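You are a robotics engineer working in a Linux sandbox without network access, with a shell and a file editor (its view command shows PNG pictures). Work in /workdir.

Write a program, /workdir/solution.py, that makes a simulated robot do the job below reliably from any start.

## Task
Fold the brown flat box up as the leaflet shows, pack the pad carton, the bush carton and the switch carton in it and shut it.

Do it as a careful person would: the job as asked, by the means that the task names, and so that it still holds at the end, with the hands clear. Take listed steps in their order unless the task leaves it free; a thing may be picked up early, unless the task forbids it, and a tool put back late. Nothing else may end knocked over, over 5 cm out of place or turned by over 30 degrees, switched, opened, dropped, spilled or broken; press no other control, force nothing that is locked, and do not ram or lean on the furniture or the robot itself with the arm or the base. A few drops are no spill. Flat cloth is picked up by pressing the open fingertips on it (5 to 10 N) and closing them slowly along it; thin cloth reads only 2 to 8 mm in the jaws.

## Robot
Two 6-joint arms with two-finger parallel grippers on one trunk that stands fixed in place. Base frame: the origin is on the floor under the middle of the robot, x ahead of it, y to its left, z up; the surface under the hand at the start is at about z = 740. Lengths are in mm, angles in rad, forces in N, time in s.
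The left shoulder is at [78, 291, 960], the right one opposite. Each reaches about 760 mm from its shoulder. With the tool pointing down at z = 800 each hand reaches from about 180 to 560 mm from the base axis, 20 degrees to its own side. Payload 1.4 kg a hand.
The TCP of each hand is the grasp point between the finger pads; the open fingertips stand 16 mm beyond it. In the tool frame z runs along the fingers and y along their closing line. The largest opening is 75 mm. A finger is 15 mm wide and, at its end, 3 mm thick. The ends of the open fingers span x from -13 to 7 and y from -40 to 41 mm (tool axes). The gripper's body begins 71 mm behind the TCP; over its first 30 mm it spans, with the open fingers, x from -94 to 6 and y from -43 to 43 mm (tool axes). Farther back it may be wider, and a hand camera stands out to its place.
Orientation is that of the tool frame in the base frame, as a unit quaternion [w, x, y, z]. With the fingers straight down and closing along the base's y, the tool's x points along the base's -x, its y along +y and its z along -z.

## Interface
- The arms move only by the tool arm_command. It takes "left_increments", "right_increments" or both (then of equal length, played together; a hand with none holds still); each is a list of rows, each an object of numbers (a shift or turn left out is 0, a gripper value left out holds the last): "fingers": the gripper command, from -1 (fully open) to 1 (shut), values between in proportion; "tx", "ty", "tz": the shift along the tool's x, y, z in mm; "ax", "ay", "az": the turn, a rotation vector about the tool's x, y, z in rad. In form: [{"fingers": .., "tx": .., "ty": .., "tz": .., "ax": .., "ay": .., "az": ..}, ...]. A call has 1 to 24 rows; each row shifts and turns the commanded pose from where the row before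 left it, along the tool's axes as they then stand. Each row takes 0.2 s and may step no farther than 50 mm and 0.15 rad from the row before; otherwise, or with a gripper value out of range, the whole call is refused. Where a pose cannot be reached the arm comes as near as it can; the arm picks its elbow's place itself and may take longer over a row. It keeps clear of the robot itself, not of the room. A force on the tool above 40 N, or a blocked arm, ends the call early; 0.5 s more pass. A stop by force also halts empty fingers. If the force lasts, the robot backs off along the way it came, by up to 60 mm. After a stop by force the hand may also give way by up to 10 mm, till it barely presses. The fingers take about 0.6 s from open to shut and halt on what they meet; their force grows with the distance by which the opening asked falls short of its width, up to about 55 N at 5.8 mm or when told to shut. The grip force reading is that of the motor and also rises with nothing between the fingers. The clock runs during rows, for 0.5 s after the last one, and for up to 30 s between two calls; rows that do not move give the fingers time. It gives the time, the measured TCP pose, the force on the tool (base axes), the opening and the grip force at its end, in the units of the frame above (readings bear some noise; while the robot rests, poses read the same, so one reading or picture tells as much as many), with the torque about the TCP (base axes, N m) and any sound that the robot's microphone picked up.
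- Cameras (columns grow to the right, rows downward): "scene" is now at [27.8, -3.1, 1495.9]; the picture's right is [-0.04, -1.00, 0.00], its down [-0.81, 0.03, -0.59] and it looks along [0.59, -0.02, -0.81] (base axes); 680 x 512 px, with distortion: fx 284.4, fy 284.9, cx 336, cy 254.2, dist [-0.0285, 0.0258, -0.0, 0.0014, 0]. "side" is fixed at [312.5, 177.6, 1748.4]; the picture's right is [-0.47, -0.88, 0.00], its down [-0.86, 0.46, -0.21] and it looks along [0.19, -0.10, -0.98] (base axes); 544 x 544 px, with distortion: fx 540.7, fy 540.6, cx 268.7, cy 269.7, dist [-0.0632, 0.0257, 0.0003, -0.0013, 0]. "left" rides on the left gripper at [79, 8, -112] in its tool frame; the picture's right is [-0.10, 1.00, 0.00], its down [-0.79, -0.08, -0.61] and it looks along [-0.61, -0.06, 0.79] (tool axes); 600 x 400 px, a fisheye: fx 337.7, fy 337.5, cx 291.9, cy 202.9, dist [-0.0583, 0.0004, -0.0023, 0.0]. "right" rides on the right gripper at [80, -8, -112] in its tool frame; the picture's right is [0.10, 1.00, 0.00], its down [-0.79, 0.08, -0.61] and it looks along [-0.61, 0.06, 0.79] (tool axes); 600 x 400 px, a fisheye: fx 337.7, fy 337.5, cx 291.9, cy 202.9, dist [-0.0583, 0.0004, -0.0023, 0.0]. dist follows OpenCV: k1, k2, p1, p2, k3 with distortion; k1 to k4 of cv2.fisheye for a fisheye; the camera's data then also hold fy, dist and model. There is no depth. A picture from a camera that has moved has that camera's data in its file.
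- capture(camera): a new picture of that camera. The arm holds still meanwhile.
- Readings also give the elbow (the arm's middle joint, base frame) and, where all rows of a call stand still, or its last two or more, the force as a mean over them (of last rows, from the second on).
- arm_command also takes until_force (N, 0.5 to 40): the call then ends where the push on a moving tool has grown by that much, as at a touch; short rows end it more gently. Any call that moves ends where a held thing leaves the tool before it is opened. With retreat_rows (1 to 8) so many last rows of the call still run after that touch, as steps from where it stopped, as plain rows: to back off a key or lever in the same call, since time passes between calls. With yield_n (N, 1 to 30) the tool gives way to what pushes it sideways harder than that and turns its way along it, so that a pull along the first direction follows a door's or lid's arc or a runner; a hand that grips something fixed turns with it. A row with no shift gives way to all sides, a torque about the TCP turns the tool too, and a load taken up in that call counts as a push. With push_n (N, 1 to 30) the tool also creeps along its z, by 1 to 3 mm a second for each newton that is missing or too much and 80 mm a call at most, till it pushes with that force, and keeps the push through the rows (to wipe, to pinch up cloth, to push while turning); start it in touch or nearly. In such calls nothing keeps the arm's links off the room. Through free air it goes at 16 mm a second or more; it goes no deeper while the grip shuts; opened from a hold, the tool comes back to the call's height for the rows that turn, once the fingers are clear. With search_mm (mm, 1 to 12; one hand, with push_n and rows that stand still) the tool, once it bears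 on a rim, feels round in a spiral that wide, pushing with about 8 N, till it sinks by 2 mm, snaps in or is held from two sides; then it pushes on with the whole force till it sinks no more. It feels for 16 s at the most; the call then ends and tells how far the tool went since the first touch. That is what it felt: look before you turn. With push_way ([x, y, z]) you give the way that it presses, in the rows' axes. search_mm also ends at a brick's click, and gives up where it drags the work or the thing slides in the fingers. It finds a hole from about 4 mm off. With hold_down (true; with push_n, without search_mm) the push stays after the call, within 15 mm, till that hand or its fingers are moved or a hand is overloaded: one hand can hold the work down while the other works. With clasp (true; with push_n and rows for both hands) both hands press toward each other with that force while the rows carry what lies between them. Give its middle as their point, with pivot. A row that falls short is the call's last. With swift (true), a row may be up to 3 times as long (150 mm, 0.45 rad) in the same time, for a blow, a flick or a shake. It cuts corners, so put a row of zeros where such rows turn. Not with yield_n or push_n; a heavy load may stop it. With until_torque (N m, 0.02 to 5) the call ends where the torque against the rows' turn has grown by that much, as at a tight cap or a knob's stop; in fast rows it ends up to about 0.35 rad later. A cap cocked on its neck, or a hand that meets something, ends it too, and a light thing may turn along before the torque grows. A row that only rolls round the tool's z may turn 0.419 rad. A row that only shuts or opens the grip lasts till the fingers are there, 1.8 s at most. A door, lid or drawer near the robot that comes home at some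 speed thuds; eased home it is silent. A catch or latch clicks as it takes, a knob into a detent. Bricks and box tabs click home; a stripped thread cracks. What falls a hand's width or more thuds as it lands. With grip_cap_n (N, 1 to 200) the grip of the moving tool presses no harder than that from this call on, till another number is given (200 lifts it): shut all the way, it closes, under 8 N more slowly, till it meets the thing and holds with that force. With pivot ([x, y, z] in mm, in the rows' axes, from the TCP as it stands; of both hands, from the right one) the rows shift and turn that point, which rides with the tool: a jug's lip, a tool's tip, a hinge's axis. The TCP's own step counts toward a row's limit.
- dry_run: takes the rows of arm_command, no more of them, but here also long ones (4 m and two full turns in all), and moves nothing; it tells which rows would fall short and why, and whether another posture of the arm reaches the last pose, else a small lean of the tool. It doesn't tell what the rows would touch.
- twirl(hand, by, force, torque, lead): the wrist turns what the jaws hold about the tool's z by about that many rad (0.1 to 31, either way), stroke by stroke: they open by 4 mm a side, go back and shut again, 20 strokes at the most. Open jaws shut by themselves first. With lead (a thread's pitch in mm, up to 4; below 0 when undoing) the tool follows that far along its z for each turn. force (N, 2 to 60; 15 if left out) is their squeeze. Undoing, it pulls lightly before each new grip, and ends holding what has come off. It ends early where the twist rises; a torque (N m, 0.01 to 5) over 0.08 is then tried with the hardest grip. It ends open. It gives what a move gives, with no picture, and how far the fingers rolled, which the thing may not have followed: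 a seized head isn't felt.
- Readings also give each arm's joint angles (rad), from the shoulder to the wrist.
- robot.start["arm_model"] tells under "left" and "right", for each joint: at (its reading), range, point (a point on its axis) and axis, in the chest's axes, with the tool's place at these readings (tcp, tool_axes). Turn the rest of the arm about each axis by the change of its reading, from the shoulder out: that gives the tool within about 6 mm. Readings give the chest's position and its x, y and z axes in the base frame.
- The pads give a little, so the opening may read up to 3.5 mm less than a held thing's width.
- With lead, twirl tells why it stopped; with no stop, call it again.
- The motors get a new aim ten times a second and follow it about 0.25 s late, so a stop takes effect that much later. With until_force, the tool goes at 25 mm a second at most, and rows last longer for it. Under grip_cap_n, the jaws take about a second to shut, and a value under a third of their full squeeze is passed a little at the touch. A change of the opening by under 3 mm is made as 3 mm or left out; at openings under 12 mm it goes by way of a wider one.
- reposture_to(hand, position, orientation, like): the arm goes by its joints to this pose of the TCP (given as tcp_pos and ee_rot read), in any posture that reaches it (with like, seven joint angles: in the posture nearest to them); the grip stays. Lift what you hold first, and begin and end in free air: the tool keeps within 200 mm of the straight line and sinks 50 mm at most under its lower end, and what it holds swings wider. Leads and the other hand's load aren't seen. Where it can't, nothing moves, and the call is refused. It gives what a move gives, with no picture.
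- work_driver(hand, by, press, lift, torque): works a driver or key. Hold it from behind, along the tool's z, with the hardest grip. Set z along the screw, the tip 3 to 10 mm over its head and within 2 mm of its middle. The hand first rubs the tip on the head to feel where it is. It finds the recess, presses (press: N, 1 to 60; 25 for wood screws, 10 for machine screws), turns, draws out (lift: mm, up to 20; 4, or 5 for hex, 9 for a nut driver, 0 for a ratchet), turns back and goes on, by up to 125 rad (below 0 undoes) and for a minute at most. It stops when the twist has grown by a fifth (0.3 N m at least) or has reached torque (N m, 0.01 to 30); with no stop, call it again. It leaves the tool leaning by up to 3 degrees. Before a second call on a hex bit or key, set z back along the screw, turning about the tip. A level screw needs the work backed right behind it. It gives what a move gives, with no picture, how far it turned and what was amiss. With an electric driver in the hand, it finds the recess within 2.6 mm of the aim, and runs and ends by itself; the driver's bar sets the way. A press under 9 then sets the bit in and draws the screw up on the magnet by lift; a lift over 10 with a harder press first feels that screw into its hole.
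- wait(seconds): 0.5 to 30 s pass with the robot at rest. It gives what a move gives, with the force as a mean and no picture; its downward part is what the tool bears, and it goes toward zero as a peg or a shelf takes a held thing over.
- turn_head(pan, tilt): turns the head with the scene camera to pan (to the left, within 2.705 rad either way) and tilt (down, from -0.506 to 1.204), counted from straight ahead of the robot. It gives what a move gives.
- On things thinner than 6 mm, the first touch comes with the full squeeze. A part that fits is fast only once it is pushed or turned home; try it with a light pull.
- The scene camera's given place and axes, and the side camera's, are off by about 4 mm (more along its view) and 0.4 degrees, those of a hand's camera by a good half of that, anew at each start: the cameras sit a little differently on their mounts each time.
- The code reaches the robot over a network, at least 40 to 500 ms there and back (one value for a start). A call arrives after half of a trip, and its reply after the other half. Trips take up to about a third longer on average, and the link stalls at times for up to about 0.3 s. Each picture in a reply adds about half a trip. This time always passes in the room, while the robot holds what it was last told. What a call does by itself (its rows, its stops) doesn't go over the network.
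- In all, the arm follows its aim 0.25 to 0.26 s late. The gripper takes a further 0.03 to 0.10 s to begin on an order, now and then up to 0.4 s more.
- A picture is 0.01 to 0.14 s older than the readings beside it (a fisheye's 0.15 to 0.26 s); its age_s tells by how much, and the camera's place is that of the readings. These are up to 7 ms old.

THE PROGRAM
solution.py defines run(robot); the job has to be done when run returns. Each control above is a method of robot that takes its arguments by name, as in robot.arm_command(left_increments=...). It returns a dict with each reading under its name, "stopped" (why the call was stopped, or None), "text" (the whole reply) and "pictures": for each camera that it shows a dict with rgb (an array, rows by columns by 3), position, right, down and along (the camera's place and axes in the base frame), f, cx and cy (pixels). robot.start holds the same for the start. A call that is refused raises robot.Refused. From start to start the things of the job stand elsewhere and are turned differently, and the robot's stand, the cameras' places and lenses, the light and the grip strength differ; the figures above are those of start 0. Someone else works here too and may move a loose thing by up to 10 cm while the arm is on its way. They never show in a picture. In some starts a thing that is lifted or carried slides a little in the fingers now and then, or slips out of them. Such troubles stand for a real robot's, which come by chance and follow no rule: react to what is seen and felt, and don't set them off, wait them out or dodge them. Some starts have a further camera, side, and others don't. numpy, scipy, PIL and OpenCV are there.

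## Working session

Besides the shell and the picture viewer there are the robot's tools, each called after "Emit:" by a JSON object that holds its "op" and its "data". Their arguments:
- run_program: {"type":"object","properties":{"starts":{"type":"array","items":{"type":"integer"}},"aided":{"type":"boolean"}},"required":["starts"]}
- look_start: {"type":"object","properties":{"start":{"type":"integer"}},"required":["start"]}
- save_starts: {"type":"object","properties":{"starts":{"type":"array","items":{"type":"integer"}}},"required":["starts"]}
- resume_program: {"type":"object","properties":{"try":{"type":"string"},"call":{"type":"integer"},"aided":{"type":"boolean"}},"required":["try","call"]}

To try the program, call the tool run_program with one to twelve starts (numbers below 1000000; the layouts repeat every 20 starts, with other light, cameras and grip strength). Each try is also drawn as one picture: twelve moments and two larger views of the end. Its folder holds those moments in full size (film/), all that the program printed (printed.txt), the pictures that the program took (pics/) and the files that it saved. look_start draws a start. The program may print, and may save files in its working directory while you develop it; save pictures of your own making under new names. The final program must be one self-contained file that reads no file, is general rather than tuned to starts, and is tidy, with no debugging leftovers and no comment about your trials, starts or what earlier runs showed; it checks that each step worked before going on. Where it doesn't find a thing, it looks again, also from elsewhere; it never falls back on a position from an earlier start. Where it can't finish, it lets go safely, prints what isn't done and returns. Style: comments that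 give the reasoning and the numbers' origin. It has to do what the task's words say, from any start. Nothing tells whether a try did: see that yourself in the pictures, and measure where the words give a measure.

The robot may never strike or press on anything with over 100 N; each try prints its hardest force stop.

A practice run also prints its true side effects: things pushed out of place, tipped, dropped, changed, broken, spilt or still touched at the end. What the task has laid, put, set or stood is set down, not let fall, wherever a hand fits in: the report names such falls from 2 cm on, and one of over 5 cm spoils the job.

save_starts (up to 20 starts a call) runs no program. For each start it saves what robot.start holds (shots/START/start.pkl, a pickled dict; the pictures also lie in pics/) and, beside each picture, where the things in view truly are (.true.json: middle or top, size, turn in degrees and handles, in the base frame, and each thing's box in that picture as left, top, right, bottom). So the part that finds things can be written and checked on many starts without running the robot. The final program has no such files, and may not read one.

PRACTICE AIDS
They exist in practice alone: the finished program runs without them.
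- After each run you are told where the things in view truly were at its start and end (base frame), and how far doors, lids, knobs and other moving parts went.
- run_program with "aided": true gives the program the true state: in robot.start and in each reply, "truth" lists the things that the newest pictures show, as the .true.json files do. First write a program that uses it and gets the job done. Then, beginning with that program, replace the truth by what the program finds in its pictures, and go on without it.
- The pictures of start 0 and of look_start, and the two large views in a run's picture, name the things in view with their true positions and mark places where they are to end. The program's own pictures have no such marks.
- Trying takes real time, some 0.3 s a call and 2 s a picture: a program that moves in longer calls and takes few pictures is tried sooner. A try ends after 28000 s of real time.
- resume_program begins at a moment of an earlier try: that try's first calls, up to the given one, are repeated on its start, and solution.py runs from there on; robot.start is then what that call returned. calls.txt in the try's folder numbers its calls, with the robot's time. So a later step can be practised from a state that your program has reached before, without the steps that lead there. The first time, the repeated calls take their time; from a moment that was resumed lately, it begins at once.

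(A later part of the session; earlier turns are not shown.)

Emit:
{"op": "run_program", "data": {"starts": [0,1,3,4,6,7,9,10,12,14,15,16], "aided": true}}

```text
start 0: the program ran to its end; ended at 1171 s after 562 calls; force stops 0; side effects: none; picture: runs/103_start0/film.png
truly, at the start (base frame, mm): brown flat box middle [474.0, 96.0, 741.0], turned 164.0 degrees; pad carton middle [552.0, 339.0, 748.0], turned -108.0 degrees; brown flat box inside top [473.0, 95.0, 743.0], turned 164.0 degrees; bush carton middle [488.0, -307.0, 750.0], turned 61.0 degrees; switch carton middle [596.0, -232.0, 751.0], turned -68.0 degrees; brown flat box right lid wing middle [309.0, -57.0, 741.0], turned to 0.0 degrees (shut 90.0, open 0.0); brown flat box lid flap middle [398.0, -170.0, 741.0], turned to 0.0 degrees (shut 90.0, open 0.0); brown flat box lid middle [422.0, -86.0, 741.0], turned to -0.0 degrees (shut 90.0, open 0.0); brown flat box right side middle [351.0, 131.0, 741.0], turned to 0.0 degrees (shut 90.0, open 0.0); brown flat box right front ear middle [378.0, 225.0, 741.0], turned to -0.0 degrees (shut 90.0, open 0.0); brown flat box right back ear middle [325.0, 38.0, 741.0], turned to 0.0 degrees (shut 90.0, open 0.0); brown flat box back wall middle [447.0, 3.0, 741.0], turned to -0.0 degrees (shut 90.0, open 0.0); brown flat box left lid wing middle [533.0, -121.0, 741.0], turned to 0.0 degrees (shut 90.0, open 0.0); brown flat box front wall middle [500.0, 190.0, 741.0], turned to -0.0 degrees (shut 90.0, open 0.0); brown flat box wall top middle [508.0, 218.0, 741.0], turned to -0.0 degrees (shut 90.0, open 0.0); brown flat box inner wall middle [516.0, 245.0, 741.0], turned to -0.0 degrees (shut 90.0, open 0.0)
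truly, at the end (base frame, mm): brown flat box middle [398.0, 9.0, 741.0], turned 180.0 degrees; pad carton middle [391.0, 8.0, 751.0], turned -90.0 degrees; brown flat box inside top [398.0, 7.0, 743.0], turned 180.0 degrees; bush carton middle [455.0, 7.0, 753.0], turned -90.0 degrees; switch carton middle [337.0, 10.0, 754.0], turned 90.0 degrees; brown flat box wall top middle [398.0, 77.0, 793.0], turned to 84.1 degrees (shut 90.0, open 0.0); brown flat box right front ear middle [326.0, 77.0, 766.0], turned to 89.6 degrees (shut 90.0, open 0.0); brown flat box front wall middle [398.0, 81.0, 767.0], turned to 89.5 degrees (shut 90.0, open 0.0); brown flat box inner wall middle [398.0, 73.0, 768.0], turned to 95.0 degrees (shut 90.0, open 0.0); brown flat box lid flap middle [398.0, 69.0, 768.0], turned to 86.3 degrees (shut 90.0, open 0.0); brown flat box right back ear middle [325.0, -58.0, 766.0], turned to 92.5 degrees (shut 90.0, open 0.0); brown flat box back wall middle [398.0, -64.0, 767.0], turned to 87.8 degrees (shut 90.0, open 0.0); brown flat box left front ear middle [470.0, 77.0, 766.0], turned to 89.6 degrees (shut 90.0, open 0.0)
truly, parts that move: brown flat box right lid wing turns from 90 (shut) to 0 (open) degrees: 0 at the start, -0.5 to 157.3 on the way, 91 at the end; brown flat box lid flap turns from 90 (shut) to 0 (open) degrees: 0 at the start, -19.9 to 123.2 on the way, 86.3 at the end; brown flat box lid turns from 90 (shut) to 0 (open) degrees: -0 at the start, -2 to 93.5 on the way, 93.5 at the end; brown flat box right side turns from 90 (shut) to 0 (open) degrees: 0 at the start, 0 to 158.5 on the way, 91.3 at the end; brown flat box right front ear turns from 90 (shut) to 0 (open) degrees: -0 at the start, -71 to 165.9 on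 the way, 89.6 at the end; brown flat box right back ear turns from 90 (shut) to 0 (open) degrees: 0 at the start, -70.9 to 165.4 on the way, 92.5 at the end; brown flat box back wall turns from 90 (shut) to 0 (open) degrees: -0 at the start, -9.8 to 90.5 on the way, 87.8 at the end; brown flat box left lid wing turns from 90 (shut) to 0 (open) degrees: 0 at the start, -1 to 159.3 on the way, 93.6 at the end
fold up the far side: ('side', -1) stands at 2 degrees
fold up the near side: ('side', 1) stands at 9 degrees

start 1: the program ran to its end; ended at 878 s after 441 calls; force stops 0; side effects: none; picture: runs/103_start1/film.png
truly, at the start (base frame, mm): brown flat box middle [453.0, 179.0, 741.0], turned 145.0 degrees; pad carton middle [451.0, 482.0, 748.0], turned 143.0 degrees; brown flat box inside top [452.0, 178.0, 743.0], turned 145.0 degrees; bush carton middle [496.0, -338.0, 750.0], turned -166.0 degrees; switch carton middle [561.0, -79.0, 751.0], turned -78.0 degrees; brown flat box right side middle [349.0, 252.0, 741.0], turned to 0.0 degrees (shut 90.0, open 0.0); brown flat box right back ear middle [294.0, 172.0, 741.0], turned to 0.0 degrees (shut 90.0, open 0.0); brown flat box back wall middle [398.0, 99.0, 741.0], turned to -0.0 degrees (shut 90.0, open 0.0); brown flat box right front ear middle [405.0, 332.0, 741.0], turned to -0.0 degrees (shut 90.0, open 0.0); brown flat box right lid wing middle [248.0, 87.0, 741.0], turned to 0.0 degrees (shut 90.0, open 0.0); brown flat box front wall middle [509.0, 259.0, 741.0], turned to -0.0 degrees (shut 90.0, open 0.0); brown flat box lid middle [346.0, 23.0, 741.0], turned to 0.0 degrees (shut 90.0, open 0.0); brown flat box wall top middle [525.0, 283.0, 741.0], turned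 to -0.0 degrees (shut 90.0, open 0.0); brown flat box inner wall middle [541.0, 306.0, 741.0], turned to -0.0 degrees (shut 90.0, open 0.0); brown flat box left side middle [558.0, 107.0, 741.0], turned to 0.0 degrees (shut 90.0, open 0.0); brown flat box left back ear middle [503.0, 27.0, 741.0], turned to 0.0 degrees (shut 90.0, open 0.0)
truly, at the end (base frame, mm): brown flat box middle [333.0, 380.0, 741.0], turned -152.0 degrees; pad carton middle [451.0, 482.0, 748.0], turned 143.0 degrees; brown flat box inside top [334.0, 378.0, 743.0], turned -152.0 degrees; bush carton middle [496.0, -405.0, 750.0], turned -164.0 degrees; switch carton middle [386.0, -392.0, 751.0], turned -79.0 degrees; brown flat box inner wall middle [284.0, 472.0, 801.0], turned to 62.5 degrees (shut 90.0, open 0.0); brown flat box wall top middle [279.0, 480.0, 776.0], turned to 14.5 degrees (shut 90.0, open 0.0); brown flat box right front ear middle [239.0, 402.0, 767.0], turned to 97.3 degrees (shut 90.0, open 0.0); brown flat box front wall middle [290.0, 461.0, 758.0], turned to 38.6 degrees (shut 90.0, open 0.0); brown flat box left front ear middle [364.0, 473.0, 766.0], turned to 91.4 degrees (shut 90.0, open 0.0); brown flat box right side middle [244.0, 332.0, 767.0], turned to 90.4 degrees (shut 90.0, open 0.0); brown flat box left side middle [422.0, 427.0, 767.0], turned to 91.3 degrees (shut 90.0, open 0.0); brown flat box right back ear middle [301.0, 286.0, 767.0], turned to 91.3 degrees (shut 90.0, open 0.0); brown flat box left back ear middle [430.0, 352.0, 766.0], turned to 86.5 degrees (shut 90.0, open 0.0); brown flat box back wall middle [379.0, 294.0, 742.0], turned to 1.9 degrees (shut 90.0, open 0.0); brown flat box lid middle [423.0, 213.0, 744.0], turned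 to -1.1 degrees (shut 90.0, open 0.0)
truly, parts that move: brown flat box right side turns from 90 (shut) to 0 (open) degrees: 0 at the start, 0 to 151.6 on the way, 90.4 at the end; brown flat box right back ear turns from 90 (shut) to 0 (open) degrees: 0 at the start, -47.6 to 164.6 on the way, 91.3 at the end; brown flat box back wall turns from 90 (shut) to 0 (open) degrees: -0 at the start, -9.5 to 14.8 on the way, 1.9 at the end; brown flat box right front ear turns from 90 (shut) to 0 (open) degrees: -0 at the start, -47.7 to 165.2 on the way, 97.3 at the end; brown flat box right lid wing turns from 90 (shut) to 0 (open) degrees: 0 at the start, 0 to 0.2 on the way, 0.1 at the end; brown flat box front wall turns from 90 (shut) to 0 (open) degrees: -0 at the start, -2.3 to 90.6 on the way, 38.6 at the end; brown flat box lid turns from 90 (shut) to 0 (open) degrees: 0 at the start, -1.1 to 7 on the way, -1.1 at the end; brown flat box wall top turns from 90 (shut) to 0 (open) degrees: -0 at the start, -3.9 to 98.6 on the way, 14.5 at the end
make room: the right hand shut on nothing
fold up the near side: ('side', 1) stands at 10 degrees
roll the front wall over: the tabs have not clicked home
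roll the front wall over: the left hand shut on nothing
roll the front wall over: the tabs have not clicked home
roll the front wall over: the right arm cannot reach [396. 488. 930.]
roll the front wall over: the box is not where it was
roll the front wall over: the tabs have not clicked home

start 3: the program ran to its end; ended at 1299 s after 524 calls; force stops 1, the hardest at 40 N; side effects: none; picture: runs/103_start3/film.png
truly, at the start (base frame, mm): brown flat box middle [371.0, -137.0, 741.0], turned 152.0 degrees; pad carton middle [528.0, 155.0, 748.0], turned -164.0 degrees; brown flat box inside top [371.0, -138.0, 743.0], turned 152.0 degrees; bush carton middle [579.0, -421.0, 750.0], turned -161.0 degrees; switch carton middle [492.0, -386.0, 751.0], turned 1.0 degrees; brown flat box right front ear middle [306.0, 10.0, 741.0], turned to -0.0 degrees (shut 90.0, open 0.0); brown flat box right side middle [260.0, -76.0, 741.0], turned to 0.0 degrees (shut 90.0, open 0.0); brown flat box front wall middle [418.0, -51.0, 741.0], turned to -0.0 degrees (shut 90.0, open 0.0); brown flat box wall top middle [431.0, -26.0, 741.0], turned to -0.0 degrees (shut 90.0, open 0.0); brown flat box inner wall middle [445.0, -1.0, 741.0], turned to -0.0 degrees (shut 90.0, open 0.0); brown flat box right back ear middle [214.0, -161.0, 741.0], turned to 0.0 degrees (shut 90.0, open 0.0); brown flat box lid flap middle [240.0, -380.0, 741.0], turned to 0.0 degrees (shut 90.0, open 0.0); brown flat box back wall middle [325.0, -222.0, 741.0], turned to -0.0 degrees (shut 90.0, open 0.0); brown flat box left lid wing middle [382.0, -361.0, 741.0], turned to 0.0 degrees (shut 90.0, open 0.0); brown flat box right lid wing middle [178.0, -250.0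, 741.0], turned to 0.0 degrees (shut 90.0, open 0.0); brown flat box left front ear middle [530.0, -111.0, 741.0], turned to -0.0 degrees (shut 90.0, open 0.0)
truly, at the end (base frame, mm): brown flat box middle [369.0, 0.0, 741.0], turned -180.0 degrees; pad carton middle [368.0, -3.0, 751.0], turned 91.0 degrees; brown flat box inside top [369.0, -2.0, 743.0], turned -180.0 degrees; bush carton middle [426.0, 1.0, 753.0], turned -89.0 degrees; switch carton middle [310.0, -6.0, 754.0], turned 91.0 degrees; brown flat box wall top middle [368.0, 68.0, 793.0], turned to 84.5 degrees (shut 90.0, open 0.0); brown flat box right front ear middle [297.0, 68.0, 766.0], turned to 89.6 degrees (shut 90.0, open 0.0); brown flat box front wall middle [368.0, 72.0, 767.0], turned to 89.5 degrees (shut 90.0, open 0.0); brown flat box right back ear middle [297.0, -69.0, 766.0], turned to 90.9 degrees (shut 90.0, open 0.0); brown flat box back wall middle [369.0, -73.0, 767.0], turned to 87.7 degrees (shut 90.0, open 0.0); brown flat box inner wall middle [368.0, 65.0, 768.0], turned to 94.6 degrees (shut 90.0, open 0.0); brown flat box lid flap middle [368.0, 60.0, 768.0], turned to 86.2 degrees (shut 90.0, open 0.0); brown flat box left front ear middle [440.0, 69.0, 766.0], turned to 89.6 degrees (shut 90.0, open 0.0); brown flat box left back ear middle [442.0, -68.0, 766.0], turned to 90.5 degrees (shut 90.0, open 0.0)
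truly, parts that move: brown flat box right front ear turns from 90 (shut) to 0 (open) degrees: -0 at the start, -57.5 to 165.6 on the way, 89.6 at the end; brown flat box right side turns from 90 (shut) to 0 (open) degrees: 0 at the start, 0 to 154.4 on the way, 91.3 at the end; brown flat box front wall turns from 90 (shut) to 0 (open) degrees: -0 at the start, -2.3 to 90.7 on the way, 89.5 at the end; brown flat box wall top turns from 90 (shut) to 0 (open) degrees: -0 at the start, -0.2 to 98.9 on the way, 84.5 at the end; brown flat box inner wall turns from 90 (shut) to 0 (open) degrees: -0 at the start, -0 to 100.7 on the way, 94.6 at the end; brown flat box right back ear turns from 90 (shut) to 0 (open) degrees: 0 at the start, -57.5 to 165.7 on the way, 90.9 at the end; brown flat box lid flap turns from 90 (shut) to 0 (open) degrees: 0 at the start, -19.8 to 123.4 on the way, 86.2 at the end; brown flat box back wall turns from 90 (shut) to 0 (open) degrees: -0 at the start, -9.4 to 90.5 on the way, 87.7 at the end
make room: the pad carton is not under the hand
make room: the pad carton is not under the hand
make room: stopped in row 1 (left hand): the force on the tool passed its limit at 40 N (the readings are from after the stop); the commanded pose is now the measured one
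fold up the near side: ('side', 1) stands at 10 degrees

start 4: the program ran to its end; ended at 1131 s after 496 calls; force stops 0; side effects: none; picture: runs/103_start4/film.png
truly, at the start (base frame, mm): brown flat box middle [295.0, -14.0, 741.0], turned -178.0 degrees; pad carton middle [271.0, 326.0, 748.0], turned 116.0 degrees; brown flat box inside top [295.0, -16.0, 743.0], turned -178.0 degrees; bush carton middle [503.0, -250.0, 750.0], turned -6.0 degrees; switch carton middle [396.0, -402.0, 751.0], turned 65.0 degrees; brown flat box front wall middle [291.0, 83.0, 741.0], turned to -0.0 degrees (shut 90.0, open 0.0); brown flat box wall top middle [290.0, 112.0, 741.0], turned to -0.0 degrees (shut 90.0, open 0.0); brown flat box left lid wing middle [419.0, -202.0, 741.0], turned to 0.0 degrees (shut 90.0, open 0.0); brown flat box inner wall middle [289.0, 140.0, 741.0], turned to -0.0 degrees (shut 90.0, open 0.0); brown flat box lid middle [303.0, -203.0, 741.0], turned to 0.0 degrees (shut 90.0, open 0.0); brown flat box left front ear middle [418.0, 89.0, 741.0], turned to -0.0 degrees (shut 90.0, open 0.0); brown flat box left back ear middle [426.0, -106.0, 741.0], turned to 0.0 degrees (shut 90.0, open 0.0); brown flat box back wall middle [299.0, -111.0, 741.0], turned to -0.0 degrees (shut 90.0, open 0.0); brown flat box lid flap middle [306.0, -291.0, 741.0], turned to 0.0 degrees (shut 90.0, open 0.0); brown flat box left side middle [422.0, -9.0, 741.0], turned to 0.0 degrees (shut 90.0, open 0.0); brown flat box right front ear middle [164.0, 78.0, 741.0], turned to -0.0 degrees (shut 90.0, open 0.0)
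truly, at the end (base frame, mm): brown flat box middle [373.0, 4.0, 741.0], turned 180.0 degrees; pad carton middle [371.0, -1.0, 751.0], turned 89.0 degrees; brown flat box inside top [373.0, 2.0, 743.0], turned 180.0 degrees; switch carton middle [315.0, 5.0, 754.0], turned -90.0 degrees; brown flat box wall top middle [373.0, 72.0, 793.0], turned to 84.2 degrees (shut 90.0, open 0.0); brown flat box right front ear middle [301.0, 72.0, 767.0], turned to 89.6 degrees (shut 90.0, open 0.0); brown flat box front wall middle [373.0, 76.0, 767.0], turned to 89.5 degrees (shut 90.0, open 0.0); brown flat box right back ear middle [300.0, -64.0, 767.0], turned to 90.6 degrees (shut 90.0, open 0.0); brown flat box back wall middle [373.0, -69.0, 767.0], turned to 87.7 degrees (shut 90.0, open 0.0); brown flat box inner wall middle [373.0, 69.0, 768.0], turned to 95.0 degrees (shut 90.0, open 0.0); brown flat box lid flap middle [373.0, 64.0, 768.0], turned to 86.1 degrees (shut 90.0, open 0.0); brown flat box left front ear middle [445.0, 72.0, 766.0], turned to 89.6 degrees (shut 90.0, open 0.0); brown flat box left back ear middle [445.0, -64.0, 766.0], turned to 90.6 degrees (shut 90.0, open 0.0)
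truly, parts that move: brown flat box front wall turns from 90 (shut) to 0 (open) degrees: -0 at the start, -4.8 to 90.8 on the way, 89.5 at the end; brown flat box wall top turns from 90 (shut) to 0 (open) degrees: -0 at the start, -0.2 to 98.7 on the way, 84.2 at the end; brown flat box left lid wing turns from 90 (shut) to 0 (open) degrees: 0 at the start, -0.4 to 155.4 on the way, 92.3 at the end; brown flat box inner wall turns from 90 (shut) to 0 (open) degrees: -0 at the start, -0 to 110.4 on the way, 95 at the end; brown flat box lid turns from 90 (shut) to 0 (open) degrees: 0 at the start, -2 to 93.7 on the way, 93.7 at the end; brown flat box left front ear turns from 90 (shut) to 0 (open) degrees: -0 at the start, -74.8 to 158.2 on the way, 89.6 at the end; brown flat box left back ear turns from 90 (shut) to 0 (open) degrees: 0 at the start, -74.7 to 156.5 on the way, 90.6 at the end; brown flat box back wall turns from 90 (shut) to 0 (open) degrees: -0 at the start, -10.1 to 90.5 on the way, 87.7 at the end
fold up the near side: ('side', 1) stands at 10 degrees

start 6: the program ran to its end; ended at 1285 s after 620 calls; force stops 0; side effects: none; picture: runs/103_start6/film.png
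truly, at the start (base frame, mm): brown flat box middle [304.0, -101.0, 741.0], turned 169.0 degrees; pad carton middle [392.0, 236.0, 748.0], turned -143.0 degrees; brown flat box inside top [304.0, -103.0, 743.0], turned 169.0 degrees; bush carton middle [342.0, -546.0, 750.0], turned 17.0 degrees; switch carton middle [469.0, -445.0, 751.0], turned 177.0 degrees; brown flat box front wall middle [323.0, -6.0, 741.0], turned to -0.0 degrees (shut 90.0, open 0.0); brown flat box wall top middle [329.0, 22.0, 741.0], turned to -0.0 degrees (shut 90.0, open 0.0); brown flat box inner wall middle [334.0, 50.0, 741.0], turned to -0.0 degrees (shut 90.0, open 0.0); brown flat box right front ear middle [198.0, 19.0, 741.0], turned to -0.0 degrees (shut 90.0, open 0.0); brown flat box right side middle [179.0, -76.0, 741.0], turned to 0.0 degrees (shut 90.0, open 0.0); brown flat box left front ear middle [448.0, -31.0, 741.0], turned to -0.0 degrees (shut 90.0, open 0.0); brown flat box left side middle [429.0, -126.0, 741.0], turned to 0.0 degrees (shut 90.0, open 0.0); brown flat box back wall middle [285.0, -197.0, 741.0], turned to -0.0 degrees (shut 90.0, open 0.0); brown flat box right back ear middle [160.0, -171.0, 741.0], turned to 0.0 degrees (shut 90.0, open 0.0); brown flat box lid flap middle [250.0, -373.0, 741.0], turned to 0.0 degrees (shut 90.0, open 0.0); brown flat box left back ear middle [410.0, -221.0, 741.0], turned to 0.0 degrees (shut 90.0, open 0.0)
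truly, at the end (base frame, mm): brown flat box middle [377.0, -1.0, 741.0], turned 180.0 degrees; pad carton middle [377.0, -1.0, 751.0], turned 89.0 degrees; brown flat box inside top [377.0, -2.0, 743.0], turned 180.0 degrees; bush carton middle [435.0, -5.0, 753.0], turned -90.0 degrees; switch carton middle [318.0, 0.0, 754.0], turned -90.0 degrees; brown flat box wall top middle [377.0, 68.0, 793.0], turned to 83.8 degrees (shut 90.0, open 0.0); brown flat box right front ear middle [306.0, 68.0, 766.0], turned to 89.6 degrees (shut 90.0, open 0.0); brown flat box front wall middle [377.0, 71.0, 767.0], turned to 89.5 degrees (shut 90.0, open 0.0); brown flat box inner wall middle [377.0, 64.0, 768.0], turned to 95.3 degrees (shut 90.0, open 0.0); brown flat box right back ear middle [304.0, -69.0, 766.0], turned to 89.6 degrees (shut 90.0, open 0.0); brown flat box lid flap middle [377.0, 60.0, 766.0], turned to 85.3 degrees (shut 90.0, open 0.0); brown flat box back wall middle [376.0, -73.0, 767.0], turned to 87.7 degrees (shut 90.0, open 0.0); brown flat box left front ear middle [449.0, 67.0, 767.0], turned to 89.6 degrees (shut 90.0, open 0.0); brown flat box left back ear middle [449.0, -70.0, 767.0], turned to 89.5 degrees (shut 90.0, open 0.0)
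truly, parts that move: brown flat box front wall turns from 90 (shut) to 0 (open) degrees: -0 at the start, -11.2 to 90.8 on the way, 89.5 at the end; brown flat box wall top turns from 90 (shut) to 0 (open) degrees: -0 at the start, -0.8 to 98.4 on the way, 83.8 at the end; brown flat box inner wall turns from 90 (shut) to 0 (open) degrees: -0 at the start, -0.4 to 110.1 on the way, 95.3 at the end; brown flat box right front ear turns from 90 (shut) to 0 (open) degrees: -0 at the start, -59.4 to 165.3 on the way, 89.6 at the end; brown flat box right side turns from 90 (shut) to 0 (open) degrees: 0 at the start, 0 to 155 on the way, 91.3 at the end; brown flat box left front ear turns from 90 (shut) to 0 (open) degrees: -0 at the start, -72.7 to 141.9 on the way, 89.6 at the end; brown flat box left side turns from 90 (shut) to 0 (open) degrees: 0 at the start, 0 to 159.1 on the way, 90.1 at the end; brown flat box back wall turns from 90 (shut) to 0 (open) degrees: -0 at the start, -2.2 to 90.5 on the way, 87.7 at the end
fold up the far side: stopped in row 1 (left hand): the arm was blocked (hand on something outside); the commanded pose is now the measured one
fold up the far side: ('side', -1) stands at 84 degrees
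fold in the front ears: the left hand shut on nothing
fold in the front ears: ('ear', -1, -1) stands at -40 degrees
fold in the back ears: the box is not where it was
fold in the back ears: ('ear', 1, 1) stands at -31 degrees
fold in the back ears: ('ear', -1, 1) stands at 84 degrees

start 7: the program ran to its end; ended at 175 s after 86 calls; force stops 0; side effects: none; picture: runs/103_start7/film.png
truly, at the start (base frame, mm): brown flat box middle [361.0, 99.0, 741.0], turned 149.0 degrees; pad carton middle [445.0, 377.0, 748.0], turned -62.0 degrees; brown flat box inside top [360.0, 98.0, 743.0], turned 149.0 degrees; bush carton middle [536.0, -180.0, 750.0], turned 156.0 degrees; switch carton middle [427.0, -210.0, 751.0], turned -123.0 degrees; brown flat box right side middle [252.0, 165.0, 741.0], turned to 0.0 degrees (shut 90.0, open 0.0); brown flat box right front ear middle [303.0, 249.0, 741.0], turned to -0.0 degrees (shut 90.0, open 0.0); brown flat box front wall middle [411.0, 182.0, 741.0], turned to -0.0 degrees (shut 90.0, open 0.0); brown flat box right back ear middle [202.0, 83.0, 741.0], turned to 0.0 degrees (shut 90.0, open 0.0); brown flat box wall top middle [426.0, 207.0, 741.0], turned to -0.0 degrees (shut 90.0, open 0.0); brown flat box back wall middle [310.0, 16.0, 741.0], turned to -0.0 degrees (shut 90.0, open 0.0); brown flat box inner wall middle [441.0, 231.0, 741.0], turned to -0.0 degrees (shut 90.0, open 0.0); brown flat box right lid wing middle [161.0, -5.0, 741.0], turned to 0.0 degrees (shut 90.0, open 0.0); brown flat box left side middle [469.0, 33.0, 741.0], turned to 0.0 degrees (shut 90.0, open 0.0); brown flat box left front ear middle [520.0, 116.0, 741.0], turned to -0.0 degrees (shut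 90.0, open 0.0); brown flat box lid middle [262.0, -62.0, 741.0], turned to -0.0 degrees (shut 90.0, open 0.0)
truly, at the end (base frame, mm): brown flat box middle [361.0, 99.0, 741.0], turned 149.0 degrees; pad carton middle [445.0, 377.0, 748.0], turned -62.0 degrees; brown flat box inside top [360.0, 98.0, 743.0], turned 149.0 degrees; bush carton middle [536.0, -180.0, 750.0], turned 156.0 degrees; switch carton middle [427.0, -210.0, 751.0], turned -123.0 degrees; brown flat box right front ear middle [303.0, 249.0, 741.0], turned to -0.0 degrees (shut 90.0, open 0.0); brown flat box inner wall middle [441.0, 231.0, 741.0], turned to -0.0 degrees (shut 90.0, open 0.0); brown flat box wall top middle [426.0, 207.0, 741.0], turned to -0.0 degrees (shut 90.0, open 0.0); brown flat box right side middle [252.0, 165.0, 741.0], turned to 0.0 degrees (shut 90.0, open 0.0); brown flat box front wall middle [411.0, 182.0, 741.0], turned to -0.0 degrees (shut 90.0, open 0.0); brown flat box lid flap middle [217.0, -137.0, 741.0], turned to 0.0 degrees (shut 90.0, open 0.0); brown flat box left lid wing middle [360.0, -126.0, 741.0], turned to 0.0 degrees (shut 90.0, open 0.0); brown flat box right back ear middle [202.0, 83.0, 741.0], turned to 0.0 degrees (shut 90.0, open 0.0); brown flat box lid middle [262.0, -62.0, 741.0], turned to -0.0 degrees (shut 90.0, open 0.0); brown flat box left front ear middle [520.0, 116.0, 741.0], turned to -0.0 degrees (shut 90.0, open 0.0)
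truly, parts that move: brown flat box right side turns from 90 (shut) to 0 (open) degrees: 0 at the start, 0 to 0 on the way, 0 at the end; brown flat box right front ear turns from 90 (shut) to 0 (open) degrees: -0 at the start, -0 to -0 on the way, -0 at the end; brown flat box front wall turns from 90 (shut) to 0 (open) degrees: -0 at the start, -0 to -0 on the way, -0 at the end; brown flat box right back ear turns from 90 (shut) to 0 (open) degrees: 0 at the start, 0 to 0 on the way, 0 at the end; brown flat box wall top turns from 90 (shut) to 0 (open) degrees: -0 at the start, -0 to -0 on the way, -0 at the end; brown flat box back wall turns from 90 (shut) to 0 (open) degrees: -0 at the start, -0 to -0 on the way, -0 at the end; brown flat box inner wall turns from 90 (shut) to 0 (open) degrees: -0 at the start, -0 to -0 on the way, -0 at the end; brown flat box right lid wing turns from 90 (shut) to 0 (open) degrees: 0 at the start, 0 to 0 on the way, 0 at the end
make room: the bush carton is not under the hand
make room: the bush carton is not under the hand
make room: the bush carton is not under the hand
make room: the bush carton is not under the hand

start 9: the program ran to its end; ended at 1040 s after 480 calls; force stops 0; side effects: none; picture: runs/103_start9/film.png
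truly, at the start (base frame, mm): brown flat box middle [355.0, 121.0, 741.0], turned -165.0 degrees; pad carton middle [384.0, 497.0, 748.0], turned -124.0 degrees; brown flat box inside top [356.0, 120.0, 743.0], turned -165.0 degrees; bush carton middle [355.0, -316.0, 750.0], turned -28.0 degrees; switch carton middle [445.0, -251.0, 751.0], turned 69.0 degrees; brown flat box right lid wing middle [294.0, -95.0, 741.0], turned to 0.0 degrees (shut 90.0, open 0.0); brown flat box lid middle [406.0, -61.0, 741.0], turned to -0.0 degrees (shut 90.0, open 0.0); brown flat box lid flap middle [429.0, -145.0, 741.0], turned to 0.0 degrees (shut 90.0, open 0.0); brown flat box front wall middle [329.0, 215.0, 741.0], turned to -0.0 degrees (shut 90.0, open 0.0); brown flat box right back ear middle [259.0, -6.0, 741.0], turned to 0.0 degrees (shut 90.0, open 0.0); brown flat box wall top middle [322.0, 243.0, 741.0], turned to -0.0 degrees (shut 90.0, open 0.0); brown flat box right front ear middle [207.0, 181.0, 741.0], turned to -0.0 degrees (shut 90.0, open 0.0); brown flat box right side middle [233.0, 87.0, 741.0], turned to 0.0 degrees (shut 90.0, open 0.0); brown flat box inner wall middle [314.0, 270.0, 741.0], turned to -0.0 degrees (shut 90.0, open 0.0); brown flat box back wall middle [381.0, 28.0, 741.0], turned to -0.0 degrees (shut 90.0, open 0.0); brown flat box left front ear middle [452.0, 249.0, 741.0], turned to -0.0 degrees (shut 90.0, open 0.0)
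truly, at the end (base frame, mm): brown flat box middle [370.0, 1.0, 741.0], turned -179.0 degrees; pad carton middle [370.0, -4.0, 751.0], turned 91.0 degrees; brown flat box inside top [370.0, -1.0, 743.0], turned -179.0 degrees; bush carton middle [428.0, 0.0, 753.0], turned 92.0 degrees; switch carton middle [314.0, -3.0, 754.0], turned -89.0 degrees; brown flat box wall top middle [369.0, 70.0, 793.0], turned to 83.8 degrees (shut 90.0, open 0.0); brown flat box right front ear middle [297.0, 68.0, 767.0], turned to 89.6 degrees (shut 90.0, open 0.0); brown flat box right back ear middle [298.0, -68.0, 767.0], turned to 89.7 degrees (shut 90.0, open 0.0); brown flat box front wall middle [369.0, 73.0, 767.0], turned to 89.5 degrees (shut 90.0, open 0.0); brown flat box back wall middle [371.0, -72.0, 767.0], turned to 87.7 degrees (shut 90.0, open 0.0); brown flat box inner wall middle [369.0, 66.0, 768.0], turned to 95.3 degrees (shut 90.0, open 0.0); brown flat box lid flap middle [369.0, 61.0, 768.0], turned to 85.8 degrees (shut 90.0, open 0.0); brown flat box left front ear middle [441.0, 71.0, 767.0], turned to 89.6 degrees (shut 90.0, open 0.0); brown flat box left back ear middle [444.0, -66.0, 767.0], turned to 89.6 degrees (shut 90.0, open 0.0)
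truly, parts that move: brown flat box right lid wing turns from 90 (shut) to 0 (open) degrees: 0 at the start, -0.1 to 157.5 on the way, 92.2 at the end; brown flat box lid turns from 90 (shut) to 0 (open) degrees: -0 at the start, -1.6 to 94 on the way, 94 at the end; brown flat box lid flap turns from 90 (shut) to 0 (open) degrees: 0 at the start, -20.3 to 122.5 on the way, 85.8 at the end; brown flat box front wall turns from 90 (shut) to 0 (open) degrees: -0 at the start, -5.8 to 90.6 on the way, 89.5 at the end; brown flat box right back ear turns from 90 (shut) to 0 (open) degrees: 0 at the start, -38.6 to 157.9 on the way, 89.7 at the end; brown flat box wall top turns from 90 (shut) to 0 (open) degrees: -0 at the start, -0.2 to 98.3 on the way, 83.8 at the end; brown flat box right front ear turns from 90 (shut) to 0 (open) degrees: -0 at the start, -38.7 to 165.8 on the way, 89.6 at the end; brown flat box right side turns from 90 (shut) to 0 (open) degrees: 0 at the start, 0 to 149.3 on the way, 89.6 at the end

start 10: the program ran to its end; ended at 989 s after 447 calls; force stops 0; side effects: none; picture: runs/103_start10/film.png
truly, at the start (base frame, mm): brown flat box middle [443.0, 50.0, 741.0], turned 158.0 degrees; pad carton middle [398.0, 358.0, 748.0], turned 176.0 degrees; brown flat box inside top [442.0, 49.0, 743.0], turned 158.0 degrees; bush carton middle [504.0, -366.0, 750.0], turned -2.0 degrees; switch carton middle [586.0, -403.0, 751.0], turned 154.0 degrees; brown flat box right side middle [325.0, 97.0, 741.0], turned to 0.0 degrees (shut 90.0, open 0.0); brown flat box lid flap middle [341.0, -207.0, 741.0], turned to 0.0 degrees (shut 90.0, open 0.0); brown flat box lid middle [373.0, -126.0, 741.0], turned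 to -0.0 degrees (shut 90.0, open 0.0); brown flat box right front ear middle [361.0, 188.0, 741.0], turned to -0.0 degrees (shut 90.0, open 0.0); brown flat box right back ear middle [289.0, 7.0, 741.0], turned to 0.0 degrees (shut 90.0, open 0.0); brown flat box left lid wing middle [480.0, -171.0, 741.0], turned to 0.0 degrees (shut 90.0, open 0.0); brown flat box right lid wing middle [264.0, -86.0, 741.0], turned to 0.0 degrees (shut 90.0, open 0.0); brown flat box back wall middle [407.0, -40.0, 741.0], turned to -0.0 degrees (shut 90.0, open 0.0); brown flat box front wall middle [479.0, 141.0, 741.0], turned to -0.0 degrees (shut 90.0, open 0.0); brown flat box wall top middle [489.0, 168.0, 741.0], turned to -0.0 degrees (shut 90.0, open 0.0); brown flat box left back ear middle [526.0, -86.0, 741.0], turned to 0.0 degrees (shut 90.0, open 0.0)
truly, at the end (base frame, mm): brown flat box middle [396.0, -1.0, 741.0], turned -180.0 degrees; pad carton middle [393.0, -5.0, 751.0], turned 90.0 degrees; brown flat box inside top [396.0, -3.0, 743.0], turned -180.0 degrees; bush carton middle [452.0, 0.0, 753.0], turned 91.0 degrees; switch carton middle [336.0, 6.0, 754.0], turned -89.0 degrees; brown flat box right back ear middle [323.0, -70.0, 767.0], turned to 89.5 degrees (shut 90.0, open 0.0); brown flat box wall top middle [396.0, 67.0, 793.0], turned to 84.0 degrees (shut 90.0, open 0.0); brown flat box right front ear middle [324.0, 67.0, 767.0], turned to 89.6 degrees (shut 90.0, open 0.0); brown flat box back wall middle [396.0, -74.0, 767.0], turned to 87.6 degrees (shut 90.0, open 0.0); brown flat box front wall middle [396.0, 71.0, 767.0], turned to 89.5 degrees (shut 90.0, open 0.0); brown flat box inner wall middle [396.0, 63.0, 768.0], turned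 to 95.1 degrees (shut 90.0, open 0.0); brown flat box lid flap middle [396.0, 59.0, 768.0], turned to 86.1 degrees (shut 90.0, open 0.0); brown flat box left front ear middle [468.0, 67.0, 767.0], turned to 89.6 degrees (shut 90.0, open 0.0); brown flat box left back ear middle [469.0, -70.0, 767.0], turned to 89.5 degrees (shut 90.0, open 0.0)
truly, parts that move: brown flat box right side turns from 90 (shut) to 0 (open) degrees: 0 at the start, 0 to 147.4 on the way, 90.3 at the end; brown flat box lid flap turns from 90 (shut) to 0 (open) degrees: 0 at the start, -20.3 to 122.6 on the way, 86.1 at the end; brown flat box lid turns from 90 (shut) to 0 (open) degrees: -0 at the start, -1.8 to 93.7 on the way, 93.7 at the end; brown flat box right front ear turns from 90 (shut) to 0 (open) degrees: -0 at the start, -30.5 to 166 on the way, 89.6 at the end; brown flat box right back ear turns from 90 (shut) to 0 (open) degrees: 0 at the start, -30.5 to 157.4 on the way, 89.5 at the end; brown flat box left lid wing turns from 90 (shut) to 0 (open) degrees: 0 at the start, -0.6 to 157.8 on the way, 92.9 at the end; brown flat box right lid wing turns from 90 (shut) to 0 (open) degrees: 0 at the start, 0 to 156.9 on the way, 93.4 at the end; brown flat box back wall turns from 90 (shut) to 0 (open) degrees: -0 at the start, -1.7 to 90.5 on the way, 87.6 at the end

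start 12: the program ran to its end; ended at 1006 s after 468 calls; force stops 0; side effects: none; picture: runs/103_start12/film.png
truly, at the start (base frame, mm): brown flat box middle [466.0, -64.0, 741.0], turned 13.0 degrees; pad carton middle [497.0, 339.0, 748.0], turned -63.0 degrees; brown flat box inside top [466.0, -62.0, 743.0], turned 13.0 degrees; bush carton middle [436.0, -369.0, 750.0], turned 81.0 degrees; switch carton middle [304.0, -413.0, 751.0], turned -15.0 degrees; brown flat box left back ear middle [321.0, 2.0, 741.0], turned to 0.0 degrees (shut 90.0, open 0.0); brown flat box left lid wing middle [310.0, 98.0, 741.0], turned to 0.0 degrees (shut 90.0, open 0.0); brown flat box left front ear middle [364.0, -187.0, 741.0], turned to -0.0 degrees (shut 90.0, open 0.0); brown flat box left side middle [342.0, -92.0, 741.0], turned to 0.0 degrees (shut 90.0, open 0.0); brown flat box back wall middle [444.0, 31.0, 741.0], turned to -0.0 degrees (shut 90.0, open 0.0); brown flat box lid middle [424.0, 120.0, 741.0], turned to 0.0 degrees (shut 90.0, open 0.0); brown flat box inner wall middle [500.0, -215.0, 741.0], turned to -0.0 degrees (shut 90.0, open 0.0); brown flat box lid flap middle [404.0, 206.0, 741.0], turned to 0.0 degrees (shut 90.0, open 0.0); brown flat box wall top middle [494.0, -187.0, 741.0], turned to -0.0 degrees (shut 90.0, open 0.0); brown flat box front wall middle [488.0, -159.0, 741.0], turned to -0.0 degrees (shut 90.0, open 0.0); brown flat box right lid wing middle [536.0, 149.0, 741.0], turned to 0.0 degrees (shut 90.0, open 0.0)
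truly, at the end (base frame, mm): brown flat box middle [361.0, -8.0, 741.0], turned 0.0 degrees; pad carton middle [363.0, -8.0, 751.0], turned -89.0 degrees; brown flat box inside top [361.0, -7.0, 743.0], turned 0.0 degrees; bush carton middle [423.0, -8.0, 753.0], turned -89.0 degrees; switch carton middle [305.0, -6.0, 754.0], turned 91.0 degrees; brown flat box wall top middle [361.0, -77.0, 793.0], turned to 84.2 degrees (shut 90.0, open 0.0); brown flat box left front ear middle [290.0, -77.0, 766.0], turned to 89.6 degrees (shut 90.0, open 0.0); brown flat box front wall middle [361.0, -80.0, 767.0], turned to 89.5 degrees (shut 90.0, open 0.0); brown flat box inner wall middle [361.0, -73.0, 768.0], turned to 95.0 degrees (shut 90.0, open 0.0); brown flat box lid flap middle [361.0, -69.0, 765.0], turned to 84.6 degrees (shut 90.0, open 0.0); brown flat box back wall middle [361.0, 64.0, 767.0], turned to 87.7 degrees (shut 90.0, open 0.0); brown flat box left back ear middle [288.0, 59.0, 766.0], turned to 90.2 degrees (shut 90.0, open 0.0); brown flat box right front ear middle [433.0, -77.0, 767.0], turned to 89.6 degrees (shut 90.0, open 0.0); brown flat box right back ear middle [434.0, 60.0, 767.0], turned to 89.5 degrees (shut 90.0, open 0.0)
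truly, parts that move: brown flat box left back ear turns from 90 (shut) to 0 (open) degrees: 0 at the start, -65 to 165.5 on the way, 90.2 at the end; brown flat box left lid wing turns from 90 (shut) to 0 (open) degrees: 0 at the start, 0 to 153.1 on the way, 90.7 at the end; brown flat box left front ear turns from 90 (shut) to 0 (open) degrees: -0 at the start, -65.1 to 166.1 on the way, 89.6 at the end; brown flat box left side turns from 90 (shut) to 0 (open) degrees: 0 at the start, 0 to 156.8 on the way, 91.3 at the end; brown flat box back wall turns from 90 (shut) to 0 (open) degrees: -0 at the start, -3 to 90.5 on the way, 87.7 at the end; brown flat box lid turns from 90 (shut) to 0 (open) degrees: 0 at the start, -2.1 to 95.1 on the way, 95.1 at the end; brown flat box inner wall turns from 90 (shut) to 0 (open) degrees: -0 at the start, -0 to 110.3 on the way, 95 at the end; brown flat box lid flap turns from 90 (shut) to 0 (open) degrees: 0 at the start, -19.4 to 122.5 on the way, 84.6 at the end

start 14: the program ran to its end; ended at 1157 s after 563 calls; force stops 0; side effects: none; picture: runs/103_start14/film.png
truly, at the start (base frame, mm): brown flat box middle [358.0, 51.0, 741.0], turned 147.0 degrees; pad carton middle [500.0, 396.0, 748.0], turned -151.0 degrees; brown flat box inside top [358.0, 50.0, 743.0], turned 147.0 degrees; bush carton middle [432.0, -231.0, 750.0], turned -146.0 degrees; switch carton middle [329.0, -381.0, 751.0], turned -82.0 degrees; brown flat box lid middle [255.0, -108.0, 741.0], turned to -0.0 degrees (shut 90.0, open 0.0); brown flat box front wall middle [412.0, 133.0, 741.0], turned to -0.0 degrees (shut 90.0, open 0.0); brown flat box left lid wing middle [351.0, -174.0, 741.0], turned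 to 0.0 degrees (shut 90.0, open 0.0); brown flat box wall top middle [427.0, 157.0, 741.0], turned to -0.0 degrees (shut 90.0, open 0.0); brown flat box right front ear middle [305.0, 202.0, 741.0], turned to -0.0 degrees (shut 90.0, open 0.0); brown flat box inner wall middle [443.0, 181.0, 741.0], turned to -0.0 degrees (shut 90.0, open 0.0); brown flat box back wall middle [305.0, -31.0, 741.0], turned to -0.0 degrees (shut 90.0, open 0.0); brown flat box left back ear middle [412.0, -99.0, 741.0], turned to 0.0 degrees (shut 90.0, open 0.0); brown flat box lid flap middle [207.0, -181.0, 741.0], turned to 0.0 degrees (shut 90.0, open 0.0); brown flat box right side middle [252.0, 120.0, 741.0], turned to 0.0 degrees (shut 90.0, open 0.0); brown flat box right lid wing middle [156.0, -47.0, 741.0], turned to 0.0 degrees (shut 90.0, open 0.0)
truly, at the end (base frame, mm): brown flat box middle [371.0, 1.0, 741.0], turned -180.0 degrees; pad carton middle [369.0, -2.0, 751.0], turned 90.0 degrees; brown flat box inside top [371.0, -1.0, 743.0], turned -180.0 degrees; brown flat box wall top middle [371.0, 70.0, 793.0], turned to 83.3 degrees (shut 90.0, open 0.0); brown flat box right back ear middle [298.0, -67.0, 767.0], turned to 89.8 degrees (shut 90.0, open 0.0); brown flat box right front ear middle [298.0, 69.0, 767.0], turned to 89.6 degrees (shut 90.0, open 0.0); brown flat box back wall middle [371.0, -71.0, 767.0], turned to 87.6 degrees (shut 90.0, open 0.0); brown flat box front wall middle [371.0, 73.0, 767.0], turned to 89.5 degrees (shut 90.0, open 0.0); brown flat box inner wall middle [371.0, 66.0, 768.0], turned to 95.8 degrees (shut 90.0, open 0.0); brown flat box lid flap middle [371.0, 61.0, 768.0], turned to 86.1 degrees (shut 90.0, open 0.0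); brown flat box left front ear middle [442.0, 70.0, 766.0], turned to 89.6 degrees (shut 90.0, open 0.0); brown flat box left back ear middle [443.0, -67.0, 766.0], turned to 90.0 degrees (shut 90.0, open 0.0)
truly, parts that move: brown flat box lid turns from 90 (shut) to 0 (open) degrees: -0 at the start, -1.1 to 93.7 on the way, 93.7 at the end; brown flat box front wall turns from 90 (shut) to 0 (open) degrees: -0 at the start, -8.1 to 90.8 on the way, 89.5 at the end; brown flat box left lid wing turns from 90 (shut) to 0 (open) degrees: 0 at the start, -0.8 to 160.2 on the way, 93.2 at the end; brown flat box wall top turns from 90 (shut) to 0 (open) degrees: -0 at the start, -0.3 to 98.7 on the way, 83.3 at the end; brown flat box right front ear turns from 90 (shut) to 0 (open) degrees: -0 at the start, -31.7 to 166.1 on the way, 89.6 at the end; brown flat box inner wall turns from 90 (shut) to 0 (open) degrees: -0 at the start, -0 to 110.3 on the way, 95.8 at the end; brown flat box back wall turns from 90 (shut) to 0 (open) degrees: -0 at the start, -9.7 to 90.5 on the way, 87.6 at the end; brown flat box left back ear turns from 90 (shut) to 0 (open) degrees: 0 at the start, -76.5 to 159.7 on the way, 90 at the end
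fold up the near side: ('side', 1) stands at 9 degrees
fold up the near side: the edge keeps slipping off the finger
fold up the near side: ('side', 1) stands at 16 degrees

start 15: the program ran to its end; ended at 820 s after 430 calls; force stops 0; side effects: none; picture: runs/103_start15/film.png
truly, at the start (base frame, mm): brown flat box middle [280.0, 196.0, 741.0], turned -157.0 degrees; pad carton middle [398.0, 462.0, 748.0], turned 147.0 degrees; brown flat box inside top [280.0, 195.0, 743.0], turned -157.0 degrees; bush carton middle [590.0, -127.0, 750.0], turned 112.0 degrees; switch carton middle [402.0, -322.0, 751.0], turned 45.0 degrees; brown flat box left front ear middle [358.0, 336.0, 741.0], turned to -0.0 degrees (shut 90.0, open 0.0); brown flat box left side middle [397.0, 246.0, 741.0], turned to 0.0 degrees (shut 90.0, open 0.0); brown flat box front wall middle [241.0, 286.0, 741.0], turned to -0.0 degrees (shut 90.0, open 0.0); brown flat box wall top middle [230.0, 312.0, 741.0], turned to -0.0 degrees (shut 90.0, open 0.0); brown flat box inner wall middle [219.0, 338.0, 741.0], turned to -0.0 degrees (shut 90.0, open 0.0); brown flat box left back ear middle [435.0, 158.0, 741.0], turned to 0.0 degrees (shut 90.0, open 0.0); brown flat box back wall middle [318.0, 107.0, 741.0], turned to -0.0 degrees (shut 90.0, open 0.0); brown flat box right front ear middle [125.0, 236.0, 741.0], turned to -0.0 degrees (shut 90.0, open 0.0); brown flat box right side middle [163.0, 146.0, 741.0], turned to 0.0 degrees (shut 90.0, open 0.0); brown flat box left lid wing middle [463.0, 65.0, 741.0], turned to 0.0 degrees (shut 90.0, open 0.0); brown flat box lid middle [355.0, 22.0, 741.0], turned to -0.0 degrees (shut 90.0, open 0.0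)
truly, at the end (base frame, mm): brown flat box middle [322.0, 385.0, 755.0], turned -156.0 degrees; pad carton middle [398.0, 462.0, 748.0], turned 147.0 degrees; brown flat box inside top [323.0, 383.0, 756.0], turned -156.0 degrees; bush carton middle [495.0, -379.0, 750.0], turned 79.0 degrees; switch carton middle [335.0, -388.0, 751.0], turned 44.0 degrees; brown flat box inner wall middle [283.0, 467.0, 827.0], turned to 67.1 degrees (shut 90.0, open 0.0); brown flat box wall top middle [278.0, 481.0, 805.0], turned to 13.6 degrees (shut 90.0, open 0.0); brown flat box front wall middle [286.0, 465.0, 782.0], turned to 43.2 degrees (shut 90.0, open 0.0); brown flat box left front ear middle [361.0, 474.0, 792.0], turned to 86.8 degrees (shut 90.0, open 0.0); brown flat box right front ear middle [227.0, 416.0, 786.0], turned to 85.5 degrees (shut 90.0, open 0.0); brown flat box left side middle [416.0, 423.0, 785.0], turned to 88.8 degrees (shut 90.0, open 0.0); brown flat box right side middle [229.0, 341.0, 775.0], turned to 87.8 degrees (shut 90.0, open 0.0); brown flat box left back ear middle [417.0, 349.0, 776.0], turned to 89.4 degrees (shut 90.0, open 0.0); brown flat box right back ear middle [283.0, 290.0, 770.0], turned to 89.1 degrees (shut 90.0, open 0.0); brown flat box back wall middle [362.0, 296.0, 746.0], turned to 6.9 degrees (shut 90.0, open 0.0); brown flat box lid middle [399.0, 212.0, 747.0], turned to 0.0 degrees (shut 90.0, open 0.0)
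truly, parts that move: brown flat box left front ear turns from 90 (shut) to 0 (open) degrees: -0 at the start, -73.2 to 159.1 on the way, 86.8 at the end; brown flat box left side turns from 90 (shut) to 0 (open) degrees: 0 at the start, 0 to 159.3 on the way, 88.8 at the end; brown flat box front wall turns from 90 (shut) to 0 (open) degrees: -0 at the start, -5 to 91.8 on the way, 43.2 at the end; brown flat box wall top turns from 90 (shut) to 0 (open) degrees: -0 at the start, -5.1 to 98.6 on the way, 13.6 at the end; brown flat box inner wall turns from 90 (shut) to 0 (open) degrees: -0 at the start, -0 to 120.5 on the way, 67.1 at the end; brown flat box left back ear turns from 90 (shut) to 0 (open) degrees: 0 at the start, -73.1 to 160 on the way, 89.4 at the end; brown flat box back wall turns from 90 (shut) to 0 (open) degrees: -0 at the start, -8.3 to 23.8 on the way, 6.9 at the end; brown flat box right front ear turns from 90 (shut) to 0 (open) degrees: -0 at the start, -29 to 166.7 on the way, 85.5 at the end
make room: the right hand shut on nothing
roll the front wall over: the tabs have not clicked home
roll the front wall over: the tabs have not clicked home
roll the front wall over: the right arm cannot reach [346. 461. 929.]
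roll the front wall over: the box is not where it was
roll the front wall over: the tabs have not clicked home

start 16: the program ran to its end; ended at 823 s after 438 calls; force stops 0; side effects: none; picture: runs/103_start16/film.png
truly, at the start (base frame, mm): brown flat box middle [334.0, 114.0, 741.0], turned 157.0 degrees; pad carton middle [342.0, 449.0, 748.0], turned 66.0 degrees; brown flat box inside top [333.0, 113.0, 743.0], turned 157.0 degrees; bush carton middle [304.0, -281.0, 750.0], turned 62.0 degrees; switch carton middle [577.0, -292.0, 751.0], turned -164.0 degrees; brown flat box lid middle [259.0, -59.0, 741.0], turned to -0.0 degrees (shut 90.0, open 0.0); brown flat box lid flap middle [225.0, -140.0, 741.0], turned to 0.0 degrees (shut 90.0, open 0.0); brown flat box back wall middle [295.0, 25.0, 741.0], turned to -0.0 degrees (shut 90.0, open 0.0); brown flat box left lid wing middle [365.0, -108.0, 741.0], turned to 0.0 degrees (shut 90.0, open 0.0); brown flat box right lid wing middle [151.0, -17.0, 741.0], turned to 0.0 degrees (shut 90.0, open 0.0); brown flat box right side middle [217.0, 165.0, 741.0], turned to 0.0 degrees (shut 90.0, open 0.0); brown flat box front wall middle [372.0, 204.0, 741.0], turned to -0.0 degrees (shut 90.0, open 0.0); brown flat box wall top middle [383.0, 230.0, 741.0], turned to -0.0 degrees (shut 90.0, open 0.0); brown flat box right front ear middle [255.0, 254.0, 741.0], turned to -0.0 degrees (shut 90.0, open 0.0); brown flat box left back ear middle [412.0, -25.0, 741.0], turned to 0.0 degrees (shut 90.0, open 0.0); brown flat box right back ear middle [179.0, 76.0, 741.0], turned to 0.0 degrees (shut 90.0, open 0.0)
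truly, at the end (base frame, mm): brown flat box middle [321.0, 381.0, 757.0], turned -156.0 degrees; pad carton middle [342.0, 449.0, 748.0], turned 66.0 degrees; brown flat box inside top [322.0, 379.0, 758.0], turned -156.0 degrees; bush carton middle [290.0, -383.0, 750.0], turned 59.0 degrees; switch carton middle [495.0, -374.0, 751.0], turned -163.0 degrees; brown flat box inner wall middle [286.0, 458.0, 834.0], turned to 66.3 degrees (shut 90.0, open 0.0); brown flat box wall top middle [279.0, 474.0, 813.0], turned to 15.9 degrees (shut 90.0, open 0.0); brown flat box front wall middle [286.0, 459.0, 790.0], turned to 44.1 degrees (shut 90.0, open 0.0); brown flat box right front ear middle [230.0, 407.0, 792.0], turned to 93.9 degrees (shut 90.0, open 0.0); brown flat box left front ear middle [360.0, 468.0, 794.0], turned to 90.0 degrees (shut 90.0, open 0.0); brown flat box right side middle [230.0, 336.0, 781.0], turned to 90.1 degrees (shut 90.0, open 0.0); brown flat box left side middle [415.0, 419.0, 783.0], turned to 91.1 degrees (shut 90.0, open 0.0); brown flat box right back ear middle [284.0, 287.0, 769.0], turned to 91.4 degrees (shut 90.0, open 0.0); brown flat box left back ear middle [417.0, 344.0, 770.0], turned to 86.6 degrees (shut 90.0, open 0.0); brown flat box back wall middle [361.0, 294.0, 744.0], turned to 8.5 degrees (shut 90.0, open 0.0); brown flat box lid middle [398.0, 210.0, 743.0], turned to 1.1 degrees (shut 90.0, open 0.0)
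truly, parts that move: brown flat box lid turns from 90 (shut) to 0 (open) degrees: -0 at the start, -0.3 to 8.1 on the way, 1.1 at the end; brown flat box lid flap turns from 90 (shut) to 0 (open) degrees: 0 at the start, -0.1 to 0.1 on the way, -0 at the end; brown flat box back wall turns from 90 (shut) to 0 (open) degrees: -0 at the start, -11 to 24.6 on the way, 8.5 at the end; brown flat box left lid wing turns from 90 (shut) to 0 (open) degrees: 0 at the start, 0 to 0.2 on the way, 0.2 at the end; brown flat box right lid wing turns from 90 (shut) to 0 (open) degrees: 0 at the start, 0 to 0.1 on the way, 0.1 at the end; brown flat box right side turns from 90 (shut) to 0 (open) degrees: 0 at the start, 0 to 151.1 on the way, 90.1 at the end; brown flat box front wall turns from 90 (shut) to 0 (open) degrees: -0 at the start, -3.2 to 90.7 on the way, 44.1 at the end; brown flat box wall top turns from 90 (shut) to 0 (open) degrees: -0 at the start, -1.2 to 98.8 on the way, 15.9 at the end
roll the front wall over: the tabs have not clicked home
roll the front wall over: the tabs have not clicked home
roll the front wall over: the right arm cannot reach [343. 460. 928.]
roll the front wall over: the box is not where it was
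roll the front wall over: the tabs have not clicked home
```

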